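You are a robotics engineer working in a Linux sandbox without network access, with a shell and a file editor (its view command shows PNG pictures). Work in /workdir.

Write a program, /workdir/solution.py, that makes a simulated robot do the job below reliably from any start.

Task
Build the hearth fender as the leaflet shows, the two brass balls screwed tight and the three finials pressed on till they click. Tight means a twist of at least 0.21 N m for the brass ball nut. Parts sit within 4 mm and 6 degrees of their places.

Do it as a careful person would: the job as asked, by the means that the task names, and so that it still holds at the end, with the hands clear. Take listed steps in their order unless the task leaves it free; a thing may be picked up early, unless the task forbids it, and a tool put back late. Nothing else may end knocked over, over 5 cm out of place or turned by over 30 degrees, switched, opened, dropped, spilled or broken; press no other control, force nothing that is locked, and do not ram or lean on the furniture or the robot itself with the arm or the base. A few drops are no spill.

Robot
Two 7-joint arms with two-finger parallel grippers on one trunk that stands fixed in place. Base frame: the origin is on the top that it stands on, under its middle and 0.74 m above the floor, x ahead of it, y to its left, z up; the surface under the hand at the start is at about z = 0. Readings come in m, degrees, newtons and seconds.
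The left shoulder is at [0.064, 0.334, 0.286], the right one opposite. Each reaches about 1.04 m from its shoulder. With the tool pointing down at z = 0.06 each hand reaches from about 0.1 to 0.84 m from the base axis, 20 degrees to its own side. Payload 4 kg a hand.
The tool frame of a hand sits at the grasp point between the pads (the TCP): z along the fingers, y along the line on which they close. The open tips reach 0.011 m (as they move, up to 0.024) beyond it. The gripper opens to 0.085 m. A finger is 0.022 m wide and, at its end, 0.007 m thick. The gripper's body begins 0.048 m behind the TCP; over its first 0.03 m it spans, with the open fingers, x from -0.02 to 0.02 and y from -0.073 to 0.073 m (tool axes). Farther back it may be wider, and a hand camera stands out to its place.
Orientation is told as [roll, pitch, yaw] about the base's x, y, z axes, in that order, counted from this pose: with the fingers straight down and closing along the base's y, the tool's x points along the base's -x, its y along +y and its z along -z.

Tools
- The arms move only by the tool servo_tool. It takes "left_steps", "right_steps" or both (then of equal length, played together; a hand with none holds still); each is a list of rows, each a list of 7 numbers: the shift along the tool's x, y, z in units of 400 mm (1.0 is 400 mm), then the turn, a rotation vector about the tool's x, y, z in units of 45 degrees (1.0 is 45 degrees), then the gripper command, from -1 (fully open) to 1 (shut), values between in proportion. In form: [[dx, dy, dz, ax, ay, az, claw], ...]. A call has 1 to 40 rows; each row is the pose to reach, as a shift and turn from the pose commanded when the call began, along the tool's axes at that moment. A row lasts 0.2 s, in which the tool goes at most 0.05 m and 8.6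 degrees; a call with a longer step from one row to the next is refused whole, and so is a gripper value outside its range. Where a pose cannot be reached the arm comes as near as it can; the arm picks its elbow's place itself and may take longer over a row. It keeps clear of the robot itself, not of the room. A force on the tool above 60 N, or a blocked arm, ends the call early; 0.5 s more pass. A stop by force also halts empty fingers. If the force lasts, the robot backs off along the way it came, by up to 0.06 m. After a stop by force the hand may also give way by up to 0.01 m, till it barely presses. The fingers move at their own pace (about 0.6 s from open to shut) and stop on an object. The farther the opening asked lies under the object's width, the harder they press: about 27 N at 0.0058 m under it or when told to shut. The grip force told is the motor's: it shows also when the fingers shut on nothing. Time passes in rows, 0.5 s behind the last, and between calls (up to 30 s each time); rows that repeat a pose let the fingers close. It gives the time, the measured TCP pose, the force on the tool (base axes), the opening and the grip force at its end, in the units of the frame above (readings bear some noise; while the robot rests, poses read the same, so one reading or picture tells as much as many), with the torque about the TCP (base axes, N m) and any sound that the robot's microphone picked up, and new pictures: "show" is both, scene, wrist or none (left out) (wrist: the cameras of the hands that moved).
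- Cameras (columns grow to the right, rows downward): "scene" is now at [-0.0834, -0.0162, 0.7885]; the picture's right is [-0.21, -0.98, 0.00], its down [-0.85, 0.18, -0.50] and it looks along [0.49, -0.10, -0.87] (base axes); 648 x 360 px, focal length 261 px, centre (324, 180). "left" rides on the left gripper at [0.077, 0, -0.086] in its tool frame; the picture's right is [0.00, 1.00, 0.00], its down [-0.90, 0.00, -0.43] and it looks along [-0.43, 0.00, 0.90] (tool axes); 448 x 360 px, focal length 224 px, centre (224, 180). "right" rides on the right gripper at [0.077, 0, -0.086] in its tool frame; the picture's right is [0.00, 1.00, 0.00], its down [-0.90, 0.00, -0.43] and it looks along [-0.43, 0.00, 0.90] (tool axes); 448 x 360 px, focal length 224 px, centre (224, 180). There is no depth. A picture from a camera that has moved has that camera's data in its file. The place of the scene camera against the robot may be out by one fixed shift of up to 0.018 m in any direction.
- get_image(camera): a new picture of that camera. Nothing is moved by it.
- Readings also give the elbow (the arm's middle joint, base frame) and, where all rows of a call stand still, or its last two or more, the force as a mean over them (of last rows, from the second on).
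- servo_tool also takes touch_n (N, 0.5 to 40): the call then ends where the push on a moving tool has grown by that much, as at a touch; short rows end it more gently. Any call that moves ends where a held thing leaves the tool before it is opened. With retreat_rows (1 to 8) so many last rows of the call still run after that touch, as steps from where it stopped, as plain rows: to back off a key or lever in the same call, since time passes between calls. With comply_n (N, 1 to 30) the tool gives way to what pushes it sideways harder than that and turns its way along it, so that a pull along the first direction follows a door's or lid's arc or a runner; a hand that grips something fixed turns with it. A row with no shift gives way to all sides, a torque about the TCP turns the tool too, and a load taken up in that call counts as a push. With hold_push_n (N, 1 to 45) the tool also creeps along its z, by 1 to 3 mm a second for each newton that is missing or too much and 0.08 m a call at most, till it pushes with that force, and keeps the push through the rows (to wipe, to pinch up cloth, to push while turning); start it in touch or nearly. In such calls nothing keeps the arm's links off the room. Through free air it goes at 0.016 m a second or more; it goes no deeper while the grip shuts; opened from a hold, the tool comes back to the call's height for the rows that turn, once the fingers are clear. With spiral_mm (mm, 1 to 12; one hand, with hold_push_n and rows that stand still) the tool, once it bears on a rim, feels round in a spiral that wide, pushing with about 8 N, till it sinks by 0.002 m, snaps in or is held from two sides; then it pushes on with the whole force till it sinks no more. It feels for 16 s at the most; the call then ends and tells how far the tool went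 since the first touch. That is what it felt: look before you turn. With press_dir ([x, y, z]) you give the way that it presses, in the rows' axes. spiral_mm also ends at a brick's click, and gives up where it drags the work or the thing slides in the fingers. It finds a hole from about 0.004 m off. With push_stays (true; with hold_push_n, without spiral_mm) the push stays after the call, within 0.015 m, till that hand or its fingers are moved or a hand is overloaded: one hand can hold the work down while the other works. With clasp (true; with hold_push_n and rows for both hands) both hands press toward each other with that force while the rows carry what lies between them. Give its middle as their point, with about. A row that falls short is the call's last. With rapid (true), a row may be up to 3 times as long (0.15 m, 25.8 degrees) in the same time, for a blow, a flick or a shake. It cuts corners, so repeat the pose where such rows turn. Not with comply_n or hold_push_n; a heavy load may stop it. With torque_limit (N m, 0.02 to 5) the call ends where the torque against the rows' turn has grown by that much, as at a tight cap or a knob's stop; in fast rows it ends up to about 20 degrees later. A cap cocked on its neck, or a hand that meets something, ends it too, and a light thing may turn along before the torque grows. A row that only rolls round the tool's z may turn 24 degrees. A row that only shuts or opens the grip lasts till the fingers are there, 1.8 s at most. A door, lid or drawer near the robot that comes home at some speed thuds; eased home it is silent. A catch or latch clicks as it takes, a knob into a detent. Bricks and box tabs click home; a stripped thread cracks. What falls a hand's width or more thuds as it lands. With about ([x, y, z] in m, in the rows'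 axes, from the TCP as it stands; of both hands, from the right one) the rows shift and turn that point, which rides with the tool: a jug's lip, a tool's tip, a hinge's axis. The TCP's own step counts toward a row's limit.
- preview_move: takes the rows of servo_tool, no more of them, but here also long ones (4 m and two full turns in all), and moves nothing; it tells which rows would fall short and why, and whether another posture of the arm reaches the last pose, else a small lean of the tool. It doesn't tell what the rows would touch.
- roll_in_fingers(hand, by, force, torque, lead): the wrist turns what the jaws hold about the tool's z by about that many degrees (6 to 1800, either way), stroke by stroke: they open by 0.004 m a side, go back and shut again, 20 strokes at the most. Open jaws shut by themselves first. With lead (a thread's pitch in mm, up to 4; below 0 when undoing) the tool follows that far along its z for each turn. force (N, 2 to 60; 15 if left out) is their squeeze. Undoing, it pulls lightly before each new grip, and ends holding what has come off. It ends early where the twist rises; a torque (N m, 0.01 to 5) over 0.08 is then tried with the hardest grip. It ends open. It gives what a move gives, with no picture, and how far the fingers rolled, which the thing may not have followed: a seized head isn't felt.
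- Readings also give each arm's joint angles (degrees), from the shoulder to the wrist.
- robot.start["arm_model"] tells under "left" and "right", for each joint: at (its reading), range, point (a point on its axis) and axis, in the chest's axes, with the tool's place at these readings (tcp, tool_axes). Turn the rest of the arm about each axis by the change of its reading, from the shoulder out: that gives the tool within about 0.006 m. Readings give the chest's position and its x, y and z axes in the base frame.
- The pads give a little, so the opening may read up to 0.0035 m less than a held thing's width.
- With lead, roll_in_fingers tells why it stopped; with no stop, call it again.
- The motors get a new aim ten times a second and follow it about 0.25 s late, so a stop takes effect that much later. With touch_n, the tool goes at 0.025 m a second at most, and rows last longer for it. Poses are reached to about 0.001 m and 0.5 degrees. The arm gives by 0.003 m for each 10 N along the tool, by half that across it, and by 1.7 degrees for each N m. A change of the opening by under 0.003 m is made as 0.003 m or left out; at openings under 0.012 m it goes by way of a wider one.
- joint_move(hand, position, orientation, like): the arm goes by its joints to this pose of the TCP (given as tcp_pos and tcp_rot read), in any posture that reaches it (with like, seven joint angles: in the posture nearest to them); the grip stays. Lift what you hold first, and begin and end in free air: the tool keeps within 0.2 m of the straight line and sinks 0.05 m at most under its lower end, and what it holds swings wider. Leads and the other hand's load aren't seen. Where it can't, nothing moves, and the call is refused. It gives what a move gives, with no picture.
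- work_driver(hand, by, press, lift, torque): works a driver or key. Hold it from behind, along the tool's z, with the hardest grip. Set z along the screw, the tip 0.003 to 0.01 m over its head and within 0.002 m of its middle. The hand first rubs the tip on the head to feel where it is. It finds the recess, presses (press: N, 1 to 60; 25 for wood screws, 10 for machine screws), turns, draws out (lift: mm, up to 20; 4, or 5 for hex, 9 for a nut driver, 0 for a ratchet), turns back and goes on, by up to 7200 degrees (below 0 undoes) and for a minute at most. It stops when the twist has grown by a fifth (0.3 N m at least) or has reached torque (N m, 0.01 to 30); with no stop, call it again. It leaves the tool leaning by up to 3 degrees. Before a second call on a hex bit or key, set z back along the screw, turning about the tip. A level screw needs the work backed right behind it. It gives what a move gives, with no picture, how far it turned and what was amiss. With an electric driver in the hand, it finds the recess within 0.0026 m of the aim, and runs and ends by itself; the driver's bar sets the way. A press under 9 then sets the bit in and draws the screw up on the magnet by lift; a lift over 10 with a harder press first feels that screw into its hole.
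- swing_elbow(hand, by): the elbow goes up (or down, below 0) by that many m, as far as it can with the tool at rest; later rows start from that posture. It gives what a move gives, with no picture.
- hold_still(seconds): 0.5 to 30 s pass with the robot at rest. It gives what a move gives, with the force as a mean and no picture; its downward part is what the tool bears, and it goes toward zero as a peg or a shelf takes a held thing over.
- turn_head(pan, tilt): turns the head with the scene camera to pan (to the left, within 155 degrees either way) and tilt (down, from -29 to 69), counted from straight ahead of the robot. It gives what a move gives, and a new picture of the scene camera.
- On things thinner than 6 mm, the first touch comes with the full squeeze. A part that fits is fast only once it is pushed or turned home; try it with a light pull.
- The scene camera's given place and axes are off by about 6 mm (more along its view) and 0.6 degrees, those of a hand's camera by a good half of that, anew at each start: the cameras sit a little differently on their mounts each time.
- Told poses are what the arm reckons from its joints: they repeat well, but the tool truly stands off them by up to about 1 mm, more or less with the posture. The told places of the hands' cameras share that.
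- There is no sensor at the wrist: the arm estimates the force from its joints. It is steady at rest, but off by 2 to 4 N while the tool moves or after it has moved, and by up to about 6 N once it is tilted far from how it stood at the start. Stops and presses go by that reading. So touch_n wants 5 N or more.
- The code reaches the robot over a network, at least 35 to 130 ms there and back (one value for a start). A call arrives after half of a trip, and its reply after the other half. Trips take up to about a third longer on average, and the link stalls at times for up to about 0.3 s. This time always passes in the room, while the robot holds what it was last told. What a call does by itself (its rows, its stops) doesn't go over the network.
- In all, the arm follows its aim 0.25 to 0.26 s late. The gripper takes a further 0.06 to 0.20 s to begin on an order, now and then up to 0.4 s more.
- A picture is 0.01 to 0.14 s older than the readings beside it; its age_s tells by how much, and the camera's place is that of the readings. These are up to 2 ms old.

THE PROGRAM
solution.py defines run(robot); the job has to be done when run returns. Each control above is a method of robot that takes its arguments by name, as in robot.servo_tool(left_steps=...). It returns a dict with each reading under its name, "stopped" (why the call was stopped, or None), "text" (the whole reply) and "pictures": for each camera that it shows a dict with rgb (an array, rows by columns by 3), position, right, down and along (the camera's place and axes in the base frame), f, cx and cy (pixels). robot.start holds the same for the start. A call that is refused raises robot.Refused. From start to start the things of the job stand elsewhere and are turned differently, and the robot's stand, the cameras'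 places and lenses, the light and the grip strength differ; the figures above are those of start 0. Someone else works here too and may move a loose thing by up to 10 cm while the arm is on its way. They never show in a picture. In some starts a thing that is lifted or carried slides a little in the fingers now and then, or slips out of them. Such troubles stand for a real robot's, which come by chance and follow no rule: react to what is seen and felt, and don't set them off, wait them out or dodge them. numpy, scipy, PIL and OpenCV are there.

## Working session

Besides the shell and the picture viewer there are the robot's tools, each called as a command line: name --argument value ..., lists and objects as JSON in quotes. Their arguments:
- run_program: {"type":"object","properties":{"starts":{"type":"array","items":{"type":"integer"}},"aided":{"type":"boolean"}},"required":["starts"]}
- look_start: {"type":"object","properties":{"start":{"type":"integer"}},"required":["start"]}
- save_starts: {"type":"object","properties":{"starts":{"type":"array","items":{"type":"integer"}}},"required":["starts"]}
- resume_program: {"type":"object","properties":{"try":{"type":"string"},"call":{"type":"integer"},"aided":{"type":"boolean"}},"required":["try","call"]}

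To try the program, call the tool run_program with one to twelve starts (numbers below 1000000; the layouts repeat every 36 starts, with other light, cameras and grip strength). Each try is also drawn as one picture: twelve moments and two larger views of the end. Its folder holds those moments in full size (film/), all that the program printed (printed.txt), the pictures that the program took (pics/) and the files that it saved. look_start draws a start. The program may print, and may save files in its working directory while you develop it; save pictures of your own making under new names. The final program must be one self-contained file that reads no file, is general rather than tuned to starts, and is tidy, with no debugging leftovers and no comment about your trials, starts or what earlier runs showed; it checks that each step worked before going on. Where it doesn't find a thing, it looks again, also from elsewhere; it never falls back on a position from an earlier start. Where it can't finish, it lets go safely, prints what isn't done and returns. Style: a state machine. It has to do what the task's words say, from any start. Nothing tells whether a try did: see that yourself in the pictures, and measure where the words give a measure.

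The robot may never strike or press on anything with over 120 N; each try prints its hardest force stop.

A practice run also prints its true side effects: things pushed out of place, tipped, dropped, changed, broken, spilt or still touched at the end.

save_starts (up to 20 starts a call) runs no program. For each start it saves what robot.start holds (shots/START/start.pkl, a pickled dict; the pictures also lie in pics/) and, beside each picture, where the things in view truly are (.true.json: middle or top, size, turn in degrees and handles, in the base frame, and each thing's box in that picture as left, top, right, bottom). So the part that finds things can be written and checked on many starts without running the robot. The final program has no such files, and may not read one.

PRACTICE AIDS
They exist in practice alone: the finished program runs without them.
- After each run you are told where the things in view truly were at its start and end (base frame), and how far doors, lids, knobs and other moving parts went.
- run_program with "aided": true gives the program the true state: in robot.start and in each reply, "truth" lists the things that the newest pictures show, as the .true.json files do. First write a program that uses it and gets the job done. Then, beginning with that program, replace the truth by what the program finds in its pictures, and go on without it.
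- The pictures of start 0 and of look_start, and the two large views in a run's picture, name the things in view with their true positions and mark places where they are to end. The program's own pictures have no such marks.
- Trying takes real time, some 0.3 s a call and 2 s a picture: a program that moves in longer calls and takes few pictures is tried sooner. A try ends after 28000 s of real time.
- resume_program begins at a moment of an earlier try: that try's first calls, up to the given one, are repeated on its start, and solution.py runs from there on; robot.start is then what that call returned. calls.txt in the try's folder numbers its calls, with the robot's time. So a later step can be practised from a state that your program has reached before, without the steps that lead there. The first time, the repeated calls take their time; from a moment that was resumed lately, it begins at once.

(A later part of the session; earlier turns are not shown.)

```bash
cd /workdir && wc -l src/*.py && cat src/h_job.py
```

```text
    96 src/a_geometry.py
   220 src/b1_shapes.py
    94 src/b2_kinematics.py
   140 src/c1_pictures.py
   228 src/c2_fitting.py
   423 src/c3_search.py
   152 src/d_scene.py
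   251 src/e_arm.py
   303 src/f_plans.py
   263 src/g_sight.py
   455 src/h_job.py
  2625 total
# ----------------------------------------------------------------------------- the state machine

MOST_SETBACKS, MOST_STATES, MOST_DETOURS, MOST_SURVEYS = 30, 1200, 12, 4
MARGINS = 3 * MM, 0.5 * MM, -2.5 * MM           # around the hand; with the last it may brush a neighbour
RESTS_AT = {NUT: 7.5 * MM, FINIAL: 2 * MM}      # over its seat, before it is turned or pressed
# A part that has slid in the fingers seems to stay high; up to so many mm it can only be down all the same.
SLIDE = {POST: 22, TWISTED: 22, KNUCKLED: 22, CHANNEL: 12, BRASS: 9, RING: 16, NUT: 3.2, FINIAL: 4.5}
# Tries aside: mm across the line on which the fingers close, mm along it, and degrees of turn.
PECKS = {**dict.fromkeys(BARS, [(3, 0, 0), (-3, 0, 0), (6, 0, 0), (-6, 0, 0), (0, 3, 0), (0, -3, 0)]),
         **dict.fromkeys(RAILS, [(0, 0, 1), (0, 0, -1)]),
         RING: [(1, 0, 0), (-1, 0, 0)],
         NUT: [(3, 0, 0), (-3, 0, 0)],
         FINIAL: [3 * heading(degrees) for degrees in (0, 180, 60, 240, 120, 300)]}
STRAIGHT = (0, 0, 0)
TWIST, PITCH_MM = 0.4, 1.25


class Job:
    """Each state does one thing, checks it, and returns the state that comes next."""

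    def __init__(self, robot):
        self.link = Link(robot)
        left, right = self.arms = Arm(self.link, "left"), Arm(self.link, "right")
        left.other, right.other = right, left
        self.sight = Sight(self.link, self.arms)
        self.move = self.put = self.twin = None
        self.failed = []            # reaches that did not work: (arm, tool pose)
        self.doubted = []           # places of things that have just had a second look
        self.suspects = []          # places where something has gone wrong
        self.studied = set()        # nuts and finials whose tilt is known
        self.surveys = 0            # since the last part went in
        self.detours = 0            # moves since then, or since the last survey

    @property
    def scene(self):
        return self.sight.scene

    def run(self):
        state, setbacks = self.begin, 0
        for _ in range(MOST_STATES):
            try:
                state = state()
            except (Setback, self.link.refused) as setback:
                print(f"Setback: {setback}")
                setbacks += 1
                state = self.recover if self.sight.calibrated else self.begin
            if state is None or setbacks > MOST_SETBACKS:
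                break
        self.finish()

    def suspect(self, place):
        self.suspects = [p for p in self.suspects if np.hypot(*(p - place)[:2]) > 0.1] + [place]

    def is_first_doubt(self, thing):
        """Whether a thing that is not seen well where it should be has had no second look there yet."""
        is_first = all(np.linalg.norm(thing.middle - place) > 0.012 for place in self.doubted)
        self.doubted.append(thing.middle)
        return is_first

    # ---- finding things and choosing a move

    def begin(self):
        for arm in self.arms:
            self.sight.park(arm)
        self.sight.find_bench()
        return self.survey

    def survey(self):
        self.surveys += 1
        if self.surveys > MOST_SURVEYS:
            return None
        self.failed, self.studied, self.detours = [], set(), 0
        self.sight.survey()
        if not self.sight.calibrated:
            return self.survey
        x, y, _ = self.scene.base.middle
        self.link.call("turn_head", pan=float(np.degrees(np.arctan2(y, x + 0.1))), tilt=60)
        return self.choose

    def choose(self):
        """Find the next move of the leaflet's first unfinished step."""
        slots = self.scene.next_slots
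        if not slots:
            return None
        parts = self.scene.loose(slots[0].shape)
        if slots[0].shape in RESTS_AT and not self.studied.issuperset(parts):
            return self.study
        self.detours += 1
        for margin in MARGINS if parts and self.detours <= MOST_DETOURS else ():
            self.move = next(self.moves(slots, margin), None)
            if self.move:
                return self.approach
        return self.survey

    def study(self):
        """Look at the nuts or the finials from the sides, to see how each of them is tilted."""
        scene = self.scene
        for part in scene.loose(scene.next_slots[0].shape):
            if part not in self.studied:
                before, pictures = part.pose, self.sight.views(self.arms, part.middle, 3, 0.2, dip=45)
                if not pictures or orient(part, pictures, scene.without(part)) < SURE:
                    part.pose = before
                    if self.is_first_doubt(part):
                        self.suspect(part.middle)
                self.studied.add(part)
        return self.look_again

    def moves(self, slots, margin):
        """Moves that bring the job on: straight into a slot, to a better grip, or clearing the way."""
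        scene = self.scene

        def planner(part):
            return Planner(scene, self.arms, part, self.failed, margin)

        def out_of_the_way(parts):
            return filter(None, (planner(part).by_regrip(None) for part in parts if not scene.stands_in_rack(part)))

        for slot in slots:
            yield from filter(None, (planner(part).direct(slot) for part in scene.loose() if scene.is_on(part, slot)))
        for slot in slots:
            yield from out_of_the_way(blockers(Thing(slot.shape, scene.seat(slot)), slot.rise, scene.loose(), None))
            planners = [planner(part) for part in scene.loose(slot.shape)]
            free = [p for p in planners if not blockers(p.part, 0.05, scene.loose(), p.part)]
            yield from sorted(filter(None, (p.direct(slot) for p in free)), key=lambda move: move.cost)
            yield from filter(None, (p.by_regrip(slot) for p in free))
        wanted = scene.loose(*(slot.shape for slot in slots))
        for part in wanted:
            gaps = {other: gap(other, [part]) for other in scene.loose() if other is not part}
            yield from out_of_the_way(sorted((other for other in gaps if gaps[other] < 0.035), key=gaps.get))
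        yield from out_of_the_way(wanted if margin < MM else ())

    # ---- taking a part

    def approach(self):
        """Go before the part, and see from there whether it still lies as planned."""
        move, arm = self.move, self.move.arm
        self.put, move.part.pose = None, move.start
        arm.set_fingers(move.pick.opening)
        if not (self.sight.go(arm, move.pick.postures) and arm.glide(move.pick.poses[0], rest=1)
                and arm.can_glide(*move.pick.poses[1:])):
            self.failed.append((arm, move.pick.poses[1]))
            return self.choose
        if not self.sight.watch_part(move.part, self.sight.picture(arm)) and self.is_first_doubt(move.part):
            raise Setback(f"the {move.part.shape.name} is not where it was")
        return self.grip

    def grip(self):
        move = self.move
        arm, part, width = move.arm, move.part, move.hold.width
        tool = off_the_bench(part.pose @ move.grip, width)
        arm.glide(tool @ shift(z=-0.045))
        arm.glide(tool, 0.005, rest=1, touch_n=10)
        if apart(arm.tool, tool)[0] > 3 * MM:
            self.failed.append((arm, tool))
            raise Setback(f"the fingers met something at the {part.shape.name}")
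        if apart(arm.tool, tool)[0] > 0.7 * MM:
            arm.glide(tool, rest=1)
        offset = (inverse(arm.tool) @ tool)[:3, 3] * (1, 0, 1)
        arm.set_fingers(0)
        if not move.is_held:
            raise Setback(f"the fingers did not shut on the {part.shape.name}")
        arm.load = Thing(part.shape, shift(*offset) @ inverse(tool) @ part.pose)
        self.scene.things.remove(part)
        self.studied.discard(part)
        if not (move.slot and self.scene.is_on(part, move.slot)):
            return self.lift
        self.put = Reach(arm, move.pick.poses[::-1], None, move.pick.opening, 0)
        self.twin = min(twins(part.shape), key=lambda twin: apart(move.goal @ twin, part.pose)[1])
        return self.insert

    def lift(self):
        poses = self.move.pick.poses
        came_free = self.pull_up(shift(z=poses[2][2, 3] - poses[1][2, 3]) @ self.move.arm.tool)
        self.check_grip()
        if not came_free:
            raise Setback(f"the {self.move.part.shape.name} does not come free")
        return self.bring

    def pull_up(self, top):
        """Take the part up to a tool pose; a rail on the bars gives way to them. Tells whether it came free."""
        arm = self.move.arm
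        if arm.load.shape not in RAILS or arm.held.middle[2] < BASE_TOP + 0.05:
            return arm.glide(top, 0.005, rest=1, touch_n=18)
        for _ in range(8):
            left = top[2, 3] - arm.tool[2, 3]
            if left < 2 * MM or not self.move.is_held:
                return True
            arm.glide(shift(z=min(0.02 - left, 0)) @ top, 0.002, comply_n=3)
        return False

    def check_grip(self):
        if not self.move.is_held:
            raise Setback(f"the {self.move.part.shape.name} has slipped out")

    # ---- putting it in its place

    def bring(self):
        """Take the part over its goal, planning for the way in which it really sits in the fingers."""
        move, arm = self.move, self.move.arm
        for margin in MARGINS[:2]:
            planner = Planner(self.scene, [arm], arm.held, self.failed, margin)
            station = planner.seat(move.slot) if move.slot else planner.station(move.goal, False)
            found = station.leaving(arm, inverse(arm.load.pose), move.hold.width, 8)
            if found:
                break
        else:
            return self.put_aside
        _, self.put, self.twin = found
        move.goal = station.pose
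        arrived = self.sight.go(arm, self.put.postures) and arm.glide(self.put.poses[0], rest=1)
        self.check_grip()
        if not (arrived and arm.can_glide(*self.put.poses[1:])):
            self.failed.append((arm, self.put.poses[1]))
            return self.bring
        return self.align if move.slot else self.set_down

    def put_aside(self):
        """Choose a free place for the part in the fingers; best it stands or lies there as it did before."""
        move, arm = self.move, self.move.arm
        planner = Planner(self.scene, [arm], arm.held, self.failed, MM)
        places = itertools.chain.from_iterable(planner.resting_places(any_way=True))
        for at in sorted(places, key=lambda at: abs(at[2, 2] - move.part.pose[2, 2]) > 0.5) + [move.part.pose]:
            if planner.station(at, False).leaving(arm, inverse(arm.load.pose), move.hold.width, 8):
                move.goal, move.slot, move.tries = at, None, 0
                return self.bring
        return None

    def over(self, height, peck=STRAIGHT):
        """The tool pose that holds the part so high over its goal."""
        move = self.move
        goal = self.scene.seat(move.slot) if move.slot else move.goal
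        closing = unit(self.put.poses[1][:3, 1] * (1, 1, 0))
        aside = (peck[0] * np.cross(closing, EZ) + peck[1] * closing) * MM
        nudged = shift(*goal[:3, 3] + aside + height * EZ) @ turn(EZ, peck[2]) @ pose(goal[:3, :3])
        return nudged @ self.twin @ inverse(move.arm.load.pose)

    def height(self):
        """How far the part is over its goal."""
        return self.move.arm.tool[2, 3] - self.over(0)[2, 3]

    def look_at_load(self):
        """See how the part sits in the fingers, and come back over the goal. Tells whether the plan still holds."""
        arm, planned, height = self.move.arm, self.over(0), self.height()
        self.sight.watch_load(arm)
        self.check_grip()
        return np.less(apart(planned, self.over(0)), (0.02, 8)).all() and arm.glide(self.over(height), rest=1)

    def look_at_fender(self):
        """Fit the fender under the part in the fingers. Tells whether the plan still holds."""
        scene, arm, planned = self.scene, self.move.arm, self.over(0)
        guides = [scene.base] if self.move.slot.shape in BARS else scene.mounted
        if not self.sight.watch_fender(arm, self.sight.picture(arm), guides) and self.is_first_doubt(scene.base):
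            raise Setback("the fender is not where it was")
        return np.less(apart(planned, self.over(0)), (0.01, 8)).all()

    def align(self):
        slot, arm = self.move.slot, self.move.arm
        self.link.sounds = ""
        if not (self.look_at_load() and self.look_at_fender()):
            return self.bring
        if slot.rise - slot.entry > 0.05:
            arm.glide(self.over(slot.rise))
            came_down = arm.glide(self.over(slot.entry + 0.015), rest=1, touch_n=10)
            self.check_grip()
            if not (came_down and self.look_at_fender()):
                return self.withdraw
        return self.insert

    def lower(self, peck):
        """Take the part down till it touches."""
        move, arm = self.move, self.move.arm
        arm.glide(self.over(self.height(), peck))
        for height, step, rest in ((move.entry + 3 * MM, 0.004, 1), (move.entry + MM, 0.004, 0),
                                   (RESTS_AT.get(move.part.shape, 0) - 9 * MM, 0.003, 0)):
            if height < self.height() and not arm.glide(self.over(height, peck), step, rest, touch_n=8):
                break

    def work_down(self, peck):
        """Rub a rail or a ring round its goal in widening circles, and follow it down each time that it sinks."""
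        arm, shape, radius = self.move.arm, self.move.part.shape, 2
        oval, down = (0.3, 2.2 * MM) if shape is RING else (1, 3 * MM)
        circle = np.array([self.scene.base.pose[:3, :3] @ (heading(k) * (oval, 1, 1)) for k in range(0, 360, 30)])
        while self.move.is_held and self.height() > down and radius <= (5 if self.height() < SLIDE[shape] * MM else 8):
            height = self.height()
            arm.rub(8, (self.over(height, peck) - arm.tool)[:3, 3] + radius * MM * circle)
            radius += 1
            if self.height() < height - 3 * MM:
                self.lower(peck)
                radius = 2
        arm.glide(self.over(self.height(), peck))

    def insert(self):
        """Lower the part; where it stays high, feel for the way in, or try a little aside."""
        move, arm, shape = self.move, self.move.arm, self.move.part.shape
        rest = RESTS_AT.get(shape, 0)
        most = rest + SLIDE[shape] * MM
        for peck in (STRAIGHT, *PECKS[shape]):
            if peck is not STRAIGHT and not self.pull_up(self.over(max(move.entry, self.height()) + 8 * MM)):
                break
            self.lower(peck)
            if shape in (*RAILS, RING) and move.slot and self.height() > 2.2 * MM:
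                self.work_down(peck)
            elif rest + 3 * MM < self.height() < move.entry - 4 * MM:
                arm.press(14)
            if shape is NUT and self.height() > most:
                arm.press(10, 3, spiral_mm=4)
            self.check_grip()
            if rest - 7 * MM < self.height() < most:
                return {NUT: self.screw, FINIAL: self.click}.get(shape, self.release)
        return self.withdraw

    def rise(self):
        """Take the part up, clear of its goal. Tells whether it came free."""
        move, tool = self.move, self.move.arm.tool
        if not self.put or np.hypot(*(self.over(0) - tool)[:2, 3]) > 0.02:
            return self.pull_up(shift(z=0.03) @ tool)
        way = move.slot.rise - self.height() if move.slot else self.put.poses[0][2, 3] - tool[2, 3]
        return way < 0.01 or self.pull_up(self.over(self.height() + way))

    def withdraw(self):
        """Go up again, and look anew for another try."""
        move, arm = self.move, self.move.arm
        came_free = self.rise()
        self.check_grip()
        move.tries += 1
        if move.tries > 1 or not came_free:
            self.failed.append((arm, self.put.poses[1]))
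            raise Setback(f"the {move.part.shape.name} does not go in")
        return self.bring

    def roll(self, degrees):
        """Turn the nut in the fingers. Gives the robot's account of it."""
        torque, lead = (TWIST, PITCH_MM) if degrees > 0 else (1.5 * TWIST, -PITCH_MM)
        told = self.link.call("roll_in_fingers", hand=self.move.arm.side, by=degrees, force=30, torque=torque,
                              lead=lead)["text"]
        if "hold nothing" in told or "shut on nothing" in told:
            raise Setback("the nut has left the fingers")
        return told

    def screw(self):
        """Turn the nut down till it is tight on the rail."""
        start = self.height()
        for calls in range(8):
            before = self.height()
            if "torque asked" in self.roll(1080):
                return self.release if self.height() < max(3 * MM, start - 5.5 * MM) else self.unscrew
            if self.height() < start - 13 * MM or (calls > 1 and self.height() > before - MM):
                break
        return self.unscrew

    def unscrew(self):
        """Take off a nut that has seized on its way, or has not taken the thread."""
        for _ in range(5):
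            if "come off" in self.roll(-1080):
                break
        self.move.arm.set_fingers(0)
        self.move.tries += 1
        return self.withdraw

    def click(self):
        """Press the finial on, harder and harder till it clicks; one that is on already holds a light pull."""
        arm = self.move.arm
        for force in (18, 26, 34, 42):
            arm.press(force, 6)
            if "snap" in self.link.sounds or "click" in self.link.sounds:
                return self.release
        arm.ease()
        is_fast = not arm.glide(shift(z=0.012) @ arm.tool, 0.001, touch_n=8)
        return self.release if is_fast else self.withdraw

    def set_down(self):
        if not self.look_at_load():
            return self.bring
        if self.move.entry:
            return self.insert
        self.move.arm.glide(self.over(-0.5 * MM), 0.004, rest=1, touch_n=7)
        self.check_grip()
        return self.release

    def release(self):
        scene, move, arm = self.scene, self.move, self.move.arm
        move.part.pose = move.goal @ self.twin
        arm.ease()
        arm.set_fingers(max(self.put.opening, arm.gap))
        arm.load = None
        if move.slot:
            scene.mount(move.slot, move.part)
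        else:
            scene.things.append(move.part)
        if not arm.glide(shift(z=8 * MM) @ arm.tool @ shift(z=-APPROACH), 0.01, rest=1, touch_n=15):
            raise Setback("the hand does not come clear")
        return self.count if move.slot and move.slot.shape in RESTS_AT else self.verify

    def verify(self):
        """See that the part has stayed where it was let go."""
        scene, move = self.scene, self.move
        part, pictures = move.part, [self.sight.picture(move.arm)]
        pictures += self.sight.views([move.arm], part.middle, 1, taken=pictures)
        if not move.slot:
            if examine(part, pictures, scene.things) < SURE:
                self.suspect(part.middle)
            return self.look_again
        if not (scene.sits(move.slot, pictures) or self.sight.check_slot(move.slot)):
            raise Setback(f"the {part.shape.name} does not sit in its place")
        return self.count

    def count(self):
        print(f"Step {self.move.slot.step}: a {self.move.part.shape.name} is in place")
        self.failed, self.doubted, self.surveys, self.detours = [], [], 0, 0
        if "thud" in self.link.sounds:
            self.suspect(self.scene.base.middle)
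        return self.look_again

    # ---- when things go wrong

    def recover(self):
        """Get the hand clear, and have it set aside what it still holds."""
        for arm in self.sight.out:
            place = arm.tool[:3, 3]
            self.suspect(place)
            if arm.load and self.move.is_held and self.rise() and self.move.is_held:
                return self.put_aside
            arm.load = None
            arm.ease()
            arm.set_fingers(arm.gap + 0.01)
            if place[2] < 0.3:
                arm.glide(arm.tool @ shift(z=-0.06), touch_n=15)
        return self.look_again

    def look_again(self):
        """Bring the scene up to date where something has gone wrong."""
        while self.suspects:
            self.studied.clear()
            self.sight.look_around(self.suspects.pop())
        return self.choose

    def finish(self):
        """Lay down what a hand still holds, take the arms away, and tell what is left undone."""
        for arm in self.arms:
            try:
                if arm.load:
                    arm.glide(shift(z=-arm.tool[2, 3]) @ arm.tool, 0.005, touch_n=8)
                    arm.set_fingers(arm.gap + 0.012)
                    arm.load = None
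                    arm.glide(arm.tool @ shift(z=-APPROACH), touch_n=15)
                self.sight.park(arm)
            except (Setback, self.link.refused) as setback:
                print(f"Setback: {setback}")
        undone = [slot for slot in (self.scene.slots if self.scene else fender_slots()) if slot.part is None]
        print("Not done: " + ", ".join(f"{slot.shape.name} (step {slot.step})" for slot in undone) if undone
              else "The fender is built.")


def run(robot):
    Job(robot).run()
```

```bash
cd /workdir && cat src/f_plans.py && cat src/b1_shapes.py
```

```text
# ----------------------------------------------------------------------------- plans

APPROACH, TIP_ROOM = 0.07, 1.5 * MM
FROM_ABOVE = pose(TOOL_DOWN)
BALANCE = 92 * MM       # a bar's centre of mass, over its foot


@functools.cache
def twins(shape):
    """The turns that leave a part looking the same."""
    if shape in RAILS:
        turns = [np.eye(4), turn(EZ, 180)]
        return np.array(turns + [t @ shift(z=RAIL_THICKNESS) @ turn(EX, 180) for t in turns if shape is BRASS])
    turns = [turn(EZ, a) for a in range(0, 360, 90 if shape in BARS else 15)]
    return np.array(turns + [t @ turn(EX, 180) for t in turns if shape is RING])


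def levelled(shape, at):
    """The pose of a lying part, rolled about its axis till its y axis is level."""
    if shape in RAILS or abs(at[2, 2]) > 0.97:
        return at
    return aimed(at[:3, 2], -EZ, at[:3, 3])


class Hold:
    """A way to hold a part: the point between the pads with the tool's axes, and how deep it lies in the fingers."""

    def __init__(self, frame, width, depth, cost, lever=0.0):
        self.frame, self.width, self.depth, self.cost, self.lever = frame, width * MM, depth * MM, cost, lever
        self.tool = frame @ shift(z=self.depth - tip_reach(self.width))

    def clears(self, shape):
        """Whether only the pads touch the part."""
        hand = Obstacles([Thing(hand_shape(round(self.width / MM) + 3), self.tool)])
        return hand.clearance(shape.spheres[None, :, :3], shape.spheres[:, 3])[0] > 0


@functools.cache
def holds(shape):
    def leaning(x, z, *leans):
        return [(shift(x * MM, 0, z * MM) @ turn(EY, lean) @ FROM_ABOVE, abs(lean))
                for lean in sorted({*leans, *(-np.array(leans))})]

    some = 0, 15, 25, 35, 45, 55, 65
    if shape in BARS:
        spots = [(160, 19, 0), (166, 12, 0.2), (140, 14, 0.3), (90 if shape is POST else 115, 11, 0.5), (42, 11, 2)]
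        ways = [Hold(frame, 12, depth, cost, abs(z * MM - BALANCE))
                for z, depth, cost in spots for frame, _ in leaning(0, z, *some, 75, 90, 110)]
    elif shape in RAILS:
        ways = [Hold(frame, 26 if shape is CHANNEL else 24, 6, abs(x) / 30 + lean / 20)
                for x in (0, 15, -15, 30, -30) for frame, lean in leaning(x, 7, *some[:4])]
    elif shape is RING:
        ways = [Hold(turn(EX, 90) @ shift(z=RING_RADIUS) @ FROM_ABOVE, 12, depth, cost)
                for depth, cost in ((24, 0), (14, 0.4))]
        ways += [Hold(frame, 47, 8, 1) for frame, _ in leaning(0, 0, *some, 75, 90)]
    else:
        height, width = (BALL_MIDDLE, 31) if shape is NUT else (BUD_BELLY, 24)
        ways = [Hold(frame, width, 10, 0) for frame, _ in leaning(0, height / MM, *some, 75, 90, 115, 135)]
    return [hold for hold in ways if hold.clears(shape)]


def awkwardness(tools):
    """The cost of leaning a tool, and of tilting the line on which its fingers close."""
    lean, tilt = angle(tools[..., :3, 2], -EZ), np.abs(tools[..., 2, 1])
    return np.where((lean < 93) & (tilt < 0.75), (lean / 48) ** 2 + 5 * tilt, np.inf)


def off_the_bench(tool, width):
    """The tool, raised in the plane between its fingers where their tips would meet the bench."""
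    side, up = width / 2 + 14 * MM, EZ - tool[2, 1] * tool[:3, 1]
    corners = list(itertools.product((-11 * MM, 11 * MM), (-side, side), [tip_reach(width)]))
    return shift(*up / up[2] * max(0.0, TIP_ROOM - carry(tool, corners)[:, 2].min())) @ tool


class Reach:
    """The straight stretches of an arm from free air to a part and back, with the fingers' opening."""

    def __init__(self, arm, poses, postures, opening, cost):
        self.arm, self.poses, self.postures, self.opening, self.cost = arm, poses, postures, opening, cost


class Station:
    """A pose of a part, from which it is lifted by rise or to which it is lowered."""

    def __init__(self, planner, shape, at, rise, taking):
        self.planner, self.shape, self.pose, self.rise, self.taking = planner, shape, at, rise, taking
        self.reaches = {}

    def grips(self):
        """The ways to take the part here, the easiest first: (cost, hold, tool in the part's frame)."""
        found, lying = [], np.hypot(*self.pose[:2, 2])
        for hold in (h for h in holds(self.shape) if h.lever * lying < 0.052):
            tools = self.pose @ twins(self.shape) @ hold.tool
            for tool, cost in zip(tools, awkwardness(tools)):
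                if cost < 4:
                    raised = off_the_bench(tool, hold.width)
                    bite = hold.depth + (raised - tool)[:3, 3] @ tool[:3, 2]
                    if bite > 2.5 * MM and raised[2, 3] - tool[2, 3] < 8 * MM:
                        cost += hold.cost + 40 * hold.lever * lying + max(0, 1 - bite / (5 * MM))
                        found.append((cost, hold, inverse(self.pose) @ raised))
        return sorted(found, key=lambda grip: grip[0])

    def reach(self, arm, tool, width):
        key = arm.side, np.round(tool[:3] * 2000).astype(int).tobytes()
        if key not in self.reaches:
            self.reaches[key] = self.solve(arm, tool, width)
        return self.reaches[key]

    def solve(self, arm, tool, width):
        poses = [tool @ shift(z=-APPROACH), tool, shift(z=self.rise) @ tool][::1 if self.taking else -1]
        if not all(arm.chain.spans(p) for p in poses) or self.planner.shuns(arm, tool):
            return None
        room, need = self.planner.rooms[arm], self.planner.margin
        upward = [shift(z=z) @ tool for z in (0, 0.012, 0.028, *np.arange(0.05, self.rise, 0.03))]
        backward = [tool @ shift(z=-back) for back in (0, 0.012, 0.028, 0.048, APPROACH)]
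        shut = room.around(hand_shape(round(width / MM)).spheres, upward).min()
        openings = []
        for k, play in enumerate(((24, 14, 8) if self.taking else (16, 8)) if shut > need else ()):
            free = min(shut, room.around(hand_shape(round(width / MM) + play).spheres, backward).min())
            if free > need:
                openings.append((0.3 * k + max(0, 1 - free / (8 * MM)), width + play * MM))
        if not openings:
            return None
        way = poses[:1] + [p for a, b in zip(poses, poses[1:]) for p in line(a, b, 0.08)]
        postures, strain = arm.postures_along(way, room)
        if not len(postures):
            return None
        cost, opening = min(openings)
        return Reach(arm, poses, postures, opening, cost + strain)

    def can_take(self):
        return any(self.reach(arm, self.pose @ grip, hold.width)
                   for _, hold, grip in self.grips for arm in self.planner.arms)

    def leaving(self, arm, grip, width, limit=np.inf):
        """The best reach that leaves the part here, held with this tool pose in its frame: (cost, reach, twin)."""
        tools, best = self.pose @ twins(self.shape) @ grip, None
        costs = awkwardness(tools)
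        for k in np.argsort(costs):
            if not costs[k] < limit:
                break
            reach = self.reach(arm, tools[k], width)
            if reach and costs[k] + reach.cost < limit:
                best = costs[k] + reach.cost, reach, twins(self.shape)[k]
                limit = best[0] - 0.1
        return best


class Move:
    """A part's way from where it lies to a goal, which is a slot of the fender or a place to regrip it."""

    def __init__(self, part, hold, grip, pick, start, goal, slot, cost):
        self.part, self.hold, self.grip, self.pick, self.arm = part, hold, grip, pick, pick.arm
        self.start, self.goal, self.slot, self.cost, self.tries = start, goal, slot, cost, 0

    @property
    def is_held(self):
        return -5 * MM < self.arm.gap - self.hold.width < 6 * MM

    @property
    def entry(self):
        """So high over its goal the part meets what it goes into or onto."""
        in_rack = self.part.shape in BARS and self.goal[2, 2] > 0.9
        return self.slot.entry if self.slot else (RACK_TOP - RACK_FLOOR) * in_rack


class Planner:
    """Plans the moves of one part, with a margin around the hand. It avoids the reaches that have failed."""

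    def __init__(self, scene, arms, part, failed, margin=3 * MM):
        self.scene, self.arms, self.part, self.failed, self.margin = scene, arms, part, failed, margin
        self.others = scene.without(part)
        self.rooms = {arm: Room(arm, self.others, scene) for arm in arms}

    def shuns(self, arm, tool):
        return any(other is arm and np.less(apart(tool, at), (0.01, 8)).all() for other, at in self.failed)

    def station(self, at, taking):
        """A pose on the bench, in the bar block or on the fender."""
        shape, base = self.part.shape, self.scene.base
        rise = 0.07 if shape in BARS and at[2, 2] > 0.9 else 0.055
        if (np.abs(carry(inverse(base.pose) @ at, shape.middle)[:2]) < (0.145, 0.016)).all():
            rise = max(rise, PIN_TOP + 0.03 - carry(at, shape.vertices)[:, 2].min())
        return Station(self, shape, levelled(shape, at), rise, taking)

    def start(self):
        """Where the part is taken. A lying bar with no room over it is taken aslant, and rolls to suit the pads."""
        level = self.station(self.part.pose, True)
        rolls = (0, 15, -15, 25, -25) if level.shape in BARS and level.pose[2, 2] < 0.5 and self.margin < MM else ()
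        stations = (Station(self, level.shape, level.pose @ turn(EZ, roll), level.rise, True) for roll in rolls)
        return next(filter(Station.can_take, stations), level)

    def seat(self, slot):
        return Station(self, slot.shape, self.scene.seat(slot), slot.rise, False)

    @staticmethod
    def suits(slot, hold):
        """Nuts are turned about the tool's axis; rings go between the bars only when held by their faces."""
        if slot.shape is NUT:
            return hold.frame[2, 2] < -0.999
        return slot.shape is not RING or hold.width < 0.02

    def transfer(self, start, end, slot=None, limit=9.0):
        """The best move between two stations."""
        grips = [(cost + awkwardness(end.pose @ twins(end.shape) @ grip).min(), cost, hold, grip)
                 for cost, hold, grip in start.grips if slot is None or self.suits(slot, hold)]
        best = None
        for least, cost, hold, grip in sorted(grips, key=lambda g: g[0]):
            if least + 0.8 > limit:
                break
            for arm in self.arms:
                pick = start.reach(arm, start.pose @ grip, hold.width)
                put = pick and end.leaving(arm, grip, hold.width, limit - cost - pick.cost)
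                if put:
                    limit = cost + pick.cost + put[0]
                    best = Move(self.part, hold, grip, pick, start.pose, end.pose, slot, limit)
        return best

    def free_spots(self):
        """Roomy places on the bench that lie well for both arms, or for one of them."""
        grid = np.stack(np.meshgrid(np.arange(0.1, 0.8, 0.025), np.arange(-0.7, 0.7, 0.025), 0.0), -1).reshape(-1, 3)
        grid = grid[self.scene.bench.contains(grid, 0.08)]
        stalks = grid[:, None] + np.outer((0.015, 0.06, 0.12), EZ)
        free = np.minimum(Obstacles(self.others + [Thing(MAST, np.eye(4))]).clearance(stalks, np.zeros(3), 0.1),
                          self.scene.clutter.clearance(stalks, np.zeros(3), 0.1))
        stretch = [np.abs(np.linalg.norm((grid - arm.chain.shoulder)[:, :2], axis=1) - 0.47) for arm in self.arms]
        costs, spots = [np.where(free > 0.04, s - 2 * free, np.inf) for s in (np.max(stretch, 0), *stretch)], []
        for cost in costs * 4:
            if np.isfinite(cost.min()):
                spots.append(grid[cost.argmin()])
                for other in costs:
                    other[np.linalg.norm(grid - spots[-1], axis=1) < 0.07] = np.inf
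        return spots

    def resting_places(self, any_way=False):
        """Groups of poses in which the part can be set down."""
        shape = self.part.shape
        if shape in BARS:
            holes = [Thing(shape, rack.pose @ shift(x * MM, 0, RACK_FLOOR))
                     for rack in self.scene.of(RACK) for x in RACK_PLACES]
            yield [hole.pose for hole in holes if not blockers(hole, 0.07, self.scene.loose(), self.part)]
        steady = [rest for rest in rests(shape) if (shape not in BARS or rest[2, 2] < 0.5)]
        room = self.rooms[self.arms[0]]
        for spot in self.free_spots():
            poses = [shift(*spot) @ turn(EZ, yaw) @ rest for rest in steady[:2 if shape is FINIAL or any_way else 1]
                     for yaw in range(0, 360, 30 if abs(rest[2, 2]) < 0.9 or shape in RAILS else 360)]
            lifted = [shift(z=0.02) @ at for at in poses]
            yield [at for at, free in zip(poses, room.around(shape.spheres, lifted))
                   if free > 0.015 and self.scene.bench.contains(carry(at, shape.vertices), 0.04).all()]

    def direct(self, slot):
        return self.transfer(self.start, self.seat(slot), slot)

    def by_regrip(self, slot):
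        """The first of two moves, between which the part is set down. Without a slot, a move out of the way."""
        seat, best, limit = slot and self.seat(slot), None, 16.0
        for places in self.resting_places(any_way=not slot) if self.start.can_take() else ():
            for at in (p for p in places if not np.less(apart(p, self.part.pose), (0.03, 20)).all()):
                second = seat and self.transfer(self.station(at, True), seat, slot, min(7.0, limit - 2))
                rest = second.cost if second else 0
                first = (second or not slot) and self.transfer(self.start, self.station(at, False), None, limit - rest)
                if first:
                    best, limit = first, first.cost + rest
            if best:
                break
        return best


def blockers(thing, rise, loose, itself):
    """The loose parts that a thing would meet on its way straight up."""
    way = np.array([shift(z=z) @ thing.pose for z in np.arange(0.01, rise, 0.008)])
    spheres = thing.shape.spheres
    return [other for other in loose if other is not itself
            and Obstacles([other]).clearance(carry(way, spheres[:, :3]), spheres[:, 3]).min() < -3 * MM]


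def viewpoints(arm, room, target, distance, taken, steep, across, best_dip):
    """Postures from which the hand's camera sees a point, the best first; they differ from the camera poses taken.

    With steep, the distance is the camera's height, and it looks straight down or else aslant along across.
    """
    options = []
    for azimuth, dip in itertools.product(range(0, 360, 30), (90, 72, 55, 108, 125) if steep else (80, 60, 45, 110)):
        cos, sin = np.cos(np.radians(dip)), np.sin(np.radians(dip))
        view, down = cos * heading(azimuth) - sin * EZ, sin * heading(azimuth) + cos * EZ
        camera = aimed(view, np.cross(down, view), target - view * distance / (sin if steep else 1)) @ turn(EX, -14)
        tool = camera @ inverse(CAMERA_MOUNT)
        if not arm.chain.spans(tool) or room.around(arm.spheres()[0], [tool])[0] < 0.025:
            continue
        postures, cost = arm.postures_along([tool], room)
        if len(postures):
            cost += 0.4 * np.abs(postures[0] - arm.q).max()
            if steep:
                cost += abs(90 - dip) / 15 if across is None else 12 * max(0, 0.48 - abs(view @ across))
            else:
                cost += abs(dip - best_dip) / 40 + 4 * room.screens(camera[:3, 3], target - 0.03 * view)
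            for other in taken:
                cost += 3 * max(0, 1 - angle(view, target - other[:3, 3]) / 45)
                cost += 2 * max(0, 1 - apart(camera, other)[1] / 100)
            options.append((cost, len(options), postures[0]))
    return [(cost, q) for cost, _, q in sorted(options)]
# ----------------------------------------------------------------------------- shapes

class Solid:
    """A convex solid along its z axis. A station is (z, half width[, half depth]) in mm."""

    def __init__(self, stations, at=np.eye(4), round_=False):
        rows = np.array([(s[0], s[1], s[-1]) for s in stations], float) * MM
        phases = np.arange(20) * np.pi / 10
        rim = (np.column_stack([np.cos(phases), np.sin(phases)]) if round_
               else np.array([(1, 1), (-1, 1), (-1, -1), (1, -1)]))
        self.faces = [carry(at, np.column_stack([rim * row[1:], np.full(len(rim), row[0])]))
                      for row in rows]
        self.vertices = np.vstack(self.faces)
        self.frame = at @ shift(z=(rows[0, 0] + rows[-1, 0]) / 2)
        self.half = np.array([rows[:, 1].max(), rows[:, 2].max(), abs(rows[-1, 0] - rows[0, 0]) / 2])
        self.round, self.rows = round_, rows - (rows[[0, -1], 0].mean(), 0, 0)
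        last = len(self.vertices) - 4
        self.creases = [] if round_ else [pair for k in range(4) for pair in (
            (k, (k + 1) % 4), (last + k, last + (k + 1) % 4), (last - 4 + k, last + k))]

    def distance(self, points):
        """About how far the points lie outside, below zero inside."""
        x, y, z = carry(inverse(self.frame), points).T
        wide, deep = (np.interp(z, self.rows[:, 0], self.rows[:, k]) for k in (1, 2))
        aside = np.hypot(x, y) - wide if self.round else np.maximum(np.abs(x) - wide, np.abs(y) - deep)
        return np.maximum(aside, np.abs(z) - self.half[2])

    def spheres(self):
        """Rows of (x, y, z, radius) that fill the solid, with its corners."""
        radius = self.half.min()
        spans = [np.linspace(radius - h, h - radius, int(np.ceil((h - radius) / max(radius, 5 * MM))) + 1)
                 for h in self.half]
        centres = np.array(list(itertools.product(*spans)))
        if self.round:
            centres = centres[np.hypot(centres[:, 0], centres[:, 1]) <= self.half[0] - radius + MM]
        corners = self.vertices[::5] if self.round else self.vertices
        return np.vstack([np.column_stack([carry(self.frame, centres), np.full(len(centres), radius)]),
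                          np.column_stack([corners, np.zeros(len(corners))])])


def box(x, y, z):
    """A box between these (low, high) bounds in mm."""
    half = (x[1] - x[0]) / 2, (y[1] - y[0]) / 2
    return Solid([(z[0], *half), (z[1], *half)], shift(np.mean(x) * MM, np.mean(y) * MM))


def lathe(stations, at=np.eye(4)):
    return Solid(stations, at, round_=True)


def strut(start, end, half, depth=None):
    """A rod between two points in mm: round, or a box that is depth deep to each side along x."""
    start, end = np.array(start, float), np.array(end, float)
    way = end - start
    at = aimed(way, EX if abs(unit(way)[0]) < 0.9 else EY, start * MM)
    size = (half,) if depth is None else (depth, half)
    return Solid([(0, *size), (np.linalg.norm(way), *size)], at, round_=depth is None)


class Shape:
    """Solids of one colour, with holes that go through and pits that do not."""

    def __init__(self, name, tone, solids, holes=(), pits=()):
        self.name, self.tone = name, tone
        self.solids, self.holes, self.pits = list(solids), list(holes), list(pits)
        self.vertices = np.vstack([s.vertices for s in self.solids])
        self.middle = (self.vertices.min(0) + self.vertices.max(0)) / 2
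        self.spheres = np.vstack([s.spheres() for s in self.solids])

    def distance(self, points):
        outside = np.min([s.distance(points) for s in self.solids], 0)
        for hole in self.holes:
            outside = np.maximum(outside, -hole.distance(points * (1, 1, 0) + hole.frame[2, 3] * EZ).clip(None, 3 * MM))
        return outside


PLACES = (-120, -60, 0, 60, 120)        # mm along the base, where the bars stand
RACK_PLACES = (-96, -48, 0, 48, 96)
BASE_TOP, SOCKET_FLOOR, RACK_TOP, RACK_FLOOR = 46 * MM, 16 * MM, 40 * MM, 8 * MM
KNUCKLE, COLLAR, SHOULDER, BAR_LENGTH = 75 * MM, 118 * MM, 174 * MM, 197 * MM      # above a bar's foot
RAIL_THICKNESS, RING_RADIUS, BALL_MIDDLE, BUD_BELLY = 8 * MM, 23.3 * MM, 20 * MM, 18 * MM


def squares(places, low, high, half):
    return [box((x - half, x + half), (-half, half), (low, high)) for x in places]


def make_base():
    solids = [box((-145, 145), (-16, 16), (12, 46))]
    for x in (-90, 90):
        solids.append(box((x - 10, x + 10), (-59, 59), (0, 10)))
        solids += [strut((x - 10, y, 10), (x + 10, y, 10), 10) for y in (-59, 59)]
    return Shape("fender base", "iron", solids, pits=squares(PLACES, 16, 44.2, 6.5))


SHANK = Solid([(0, 5), (1, 6), (173, 6)])
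PIN = lathe([(173, 4), (191.5, 4), (197, 2)])
BASE = make_base()
FEET = Shape("ends of the base's feet", "iron", [box((x - 10, x + 10), (y - 14, y + 14), (0, 12))
                                                 for x in (-90, 90) for y in (-54, 54)])
POST = Shape("collared post", "iron", [SHANK, Solid([(106, 11), (118, 11)]),
                                       lathe([(173, 4), (194.5, 4), (196, 2.8)])])
TWISTED = Shape("twisted bar", "iron", [SHANK, lathe([(42, 7.3), (104, 7.3)]), PIN])
KNUCKLED = Shape("knuckled bar", "iron", [
    SHANK, PIN, lathe([(64, 9), (71, 14.7), (79, 14.7), (86, 9)]),
    lathe([(57, 7), (59, 10.3), (62, 10.3)]), lathe([(88, 10.3), (91, 10.3), (93, 7)])])
CHANNEL = Shape("channel rail", "iron",
                [box((-140, 140), (-13, 13), (0, 8)), box((-140, 140), (9, 13), (8, 12)),
                 box((-140, 140), (-13, -9), (8, 12))], holes=squares(PLACES, 0, 8, 7.2))
BRASS = Shape("brass rail", "brass", [box((-140, 140), (-12, 12), (0, 8))],
              holes=[lathe([(0, 4.6), (8, 4.6)], shift(x * MM)) for x in PLACES])
RING = Shape("forged ring", "iron", [lathe([(-6, 23.3), (6, 23.3)])],
             holes=[lathe([(-6, 19.3), (6, 19.3)])])
NUT = Shape("brass ball nut", "brass", [
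    lathe([(0, 8.5), (7, 8.5)]),
    lathe([(6, 8.5), (12, 13.3), (17, 15.3), (23, 15.3), (29, 12.5), (33, 8), (35, 3)])])
FINIAL = Shape("bud finial", "iron", [
    lathe([(0, 9), (7, 9)]), lathe([(6, 8.8), (12, 11.4), (17, 12), (24, 10.6)]),
    lathe([(24, 10.6), (32, 7.3), (42, 1.8)])])
RACK = Shape("bar block", "wood", [box((-120, 120), (-40, 40), (0, 40))])
RING_BLOCK = Shape("ring block", "wood", [box((-112, 112), (-25, 25), (0, 16))])
LEAFLET = Shape("leaflet", "iron", [strut((0, 1, 1), (0, 152, 264), 1, 210), box((-210, 210), (0, 193), (0, 1))])
BARS, RAILS, ROUND = (POST, TWISTED, KNUCKLED), (CHANNEL, BRASS), (RING, NUT, FINIAL)
FIXTURES = {BASE: 1, LEAFLET: 2, RACK: 1, RING_BLOCK: 1}
PARTS = {CHANNEL: 1, BRASS: 1, KNUCKLED: 1, POST: 2, TWISTED: 2, NUT: 2, RING: 4, FINIAL: 3}

FULL_GAP = 0.0853
MAST = Shape("mast", None, [lathe([(0, 48), (50, 48)]), box((-90, 60), (-30, 30), (50, 115)),
                            strut((-15, 0, 110), (-160, 0, 700), 19)])
HEAD = Shape("head", None, [box((-250, -50), (-100, 100), (700, 860))])


def tip_reach(gap):
    """How far the finger tips reach beyond the TCP."""
    return (np.sqrt(57.15 ** 2 - (gap / MM / 2 - 5.9) ** 2) - 32.95) * MM


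@functools.cache
def hand_shape(gap_mm):
    """The gripper with its camera and the wrist, in the tool frame."""
    half, tip = gap_mm / 2, tip_reach(gap_mm * MM) / MM
    solids = [box((-20, 20), (-18, 18), (-62, -48)), box((-20, 20), (-41, 41), (-100, -62)),
              lathe([(-275, 40), (-100, 39)]), box((-56, -30), (-20, 20), (-122, -82)),
              box((60, 101), (-22, 22), (-115, -82)), box((35, 92), (-48, 48), (-182, -128))]
    for side in (1, -1):
        knuckle = (0, side * (half + 26), tip - 46)
        crank = (0, side * 62, -88 + 0.28 * (85 - gap_mm))
        solids += [box((-11, 11), sorted((side * half, side * (half + 7))), (tip - 38, tip)),
                   box((-8, 8), sorted((side * (half + 7), side * (half + 12))), (tip - 38, tip - 8)),
                   strut((0, side * (half + 3), tip - 44), (0, side * (half + 31), tip - 46), 7, 13.5),
                   strut((0, side * 12.7, -77), (0, side * (half + 7), tip - 42), 6, 19.5),
                   strut(knuckle, crank, 7, 13.5)]
    return Shape("hand", None, solids)


class Thing:
    """A shape at a pose."""

    def __init__(self, shape, at):
        self.shape, self.pose, self.score = shape, at, 1.0

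    @property
    def middle(self):
        return carry(self.pose, self.shape.middle)

    @property
    def top(self):
        return carry(self.pose, self.shape.vertices)[:, 2].max()


class Obstacles:
    """The solids of some things as boxes and cylinders, for distances and lines of sight."""

    def __init__(self, things):
        placed = [(t.pose @ s.frame, s) for t in things for s in t.shape.solids]
        frames = np.array([f for f, _ in placed]).reshape(-1, 4, 4)
        self.rotation, self.centre = frames[:, :3, :3], frames[:, :3, 3]
        self.half = np.array([s.half for _, s in placed]).reshape(-1, 3)
        self.round = np.array([s.round for _, s in placed], bool)

    def distance(self, points, which):
        """Signed distance of each stack of points from the solid with the same index in which."""
        local = np.abs((points - self.centre[which, None]) @ self.rotation[which])
        round_ = self.round[which]
        local[round_, :, 0] = np.hypot(local[round_, :, 0], local[round_, :, 1])
        excess = local - self.half[which, None]
        excess[round_, :, 1] = -1
        return np.sqrt((np.maximum(excess, 0) ** 2).sum(-1)) + np.minimum(excess.max(-1), 0)

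    def clearance(self, centres, radii, most=0.04):
        """For each stack of spheres the free room around it, up to most."""
        free = np.full(len(centres), most)
        if not len(self.half):
            return free
        low, high = centres.min(1), centres.max(1)
        span = np.einsum("kij,kj->ki", np.abs(self.rotation), self.half) + most + radii.max()
        near = ((self.centre + span > low[:, None]) & (self.centre - span < high[:, None])).all(-1)
        stack, which = np.nonzero(near)
        for k in range(0, len(stack), 400):
            part = slice(k, k + 400)
            np.minimum.at(free, stack[part], (self.distance(centres[stack[part]], which[part]) - radii).min(1))
        return free

    def hides(self, eye, points, grow=0.0):
        """For each solid, which points lie behind it, seen from the eye."""
        hidden = np.zeros((len(self.half), len(points)), bool)
        if not hidden.size:
            return hidden
        view, to_solids = unit(unit(points - eye).mean(0)), self.centre - eye
        size = np.linalg.norm(self.half + grow, axis=1) / np.linalg.norm(to_solids, axis=1)
        near = (size > 1) | (angle(to_solids, view) - np.degrees(np.arcsin(size.clip(0, 1)))
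                             < angle(points - eye, view).max())
        half = (self.half * np.where(self.round[:, None], (0.87, 0.87, 1), 1) + grow)[near, None]
        origin = -to_solids[near, None] @ self.rotation[near]
        rays = (points - eye) @ self.rotation[near] + 1e-12
        first, second = (-half - origin) / rays, (half - origin) / rays
        enter, leave = np.minimum(first, second).max(-1), np.maximum(first, second).min(-1)
        short = 1 - (grow + 1.5 * MM) / np.linalg.norm(points - eye, axis=1)
        hidden[near] = (enter < leave) & (enter > 0) & (enter < short)
        return hidden
```

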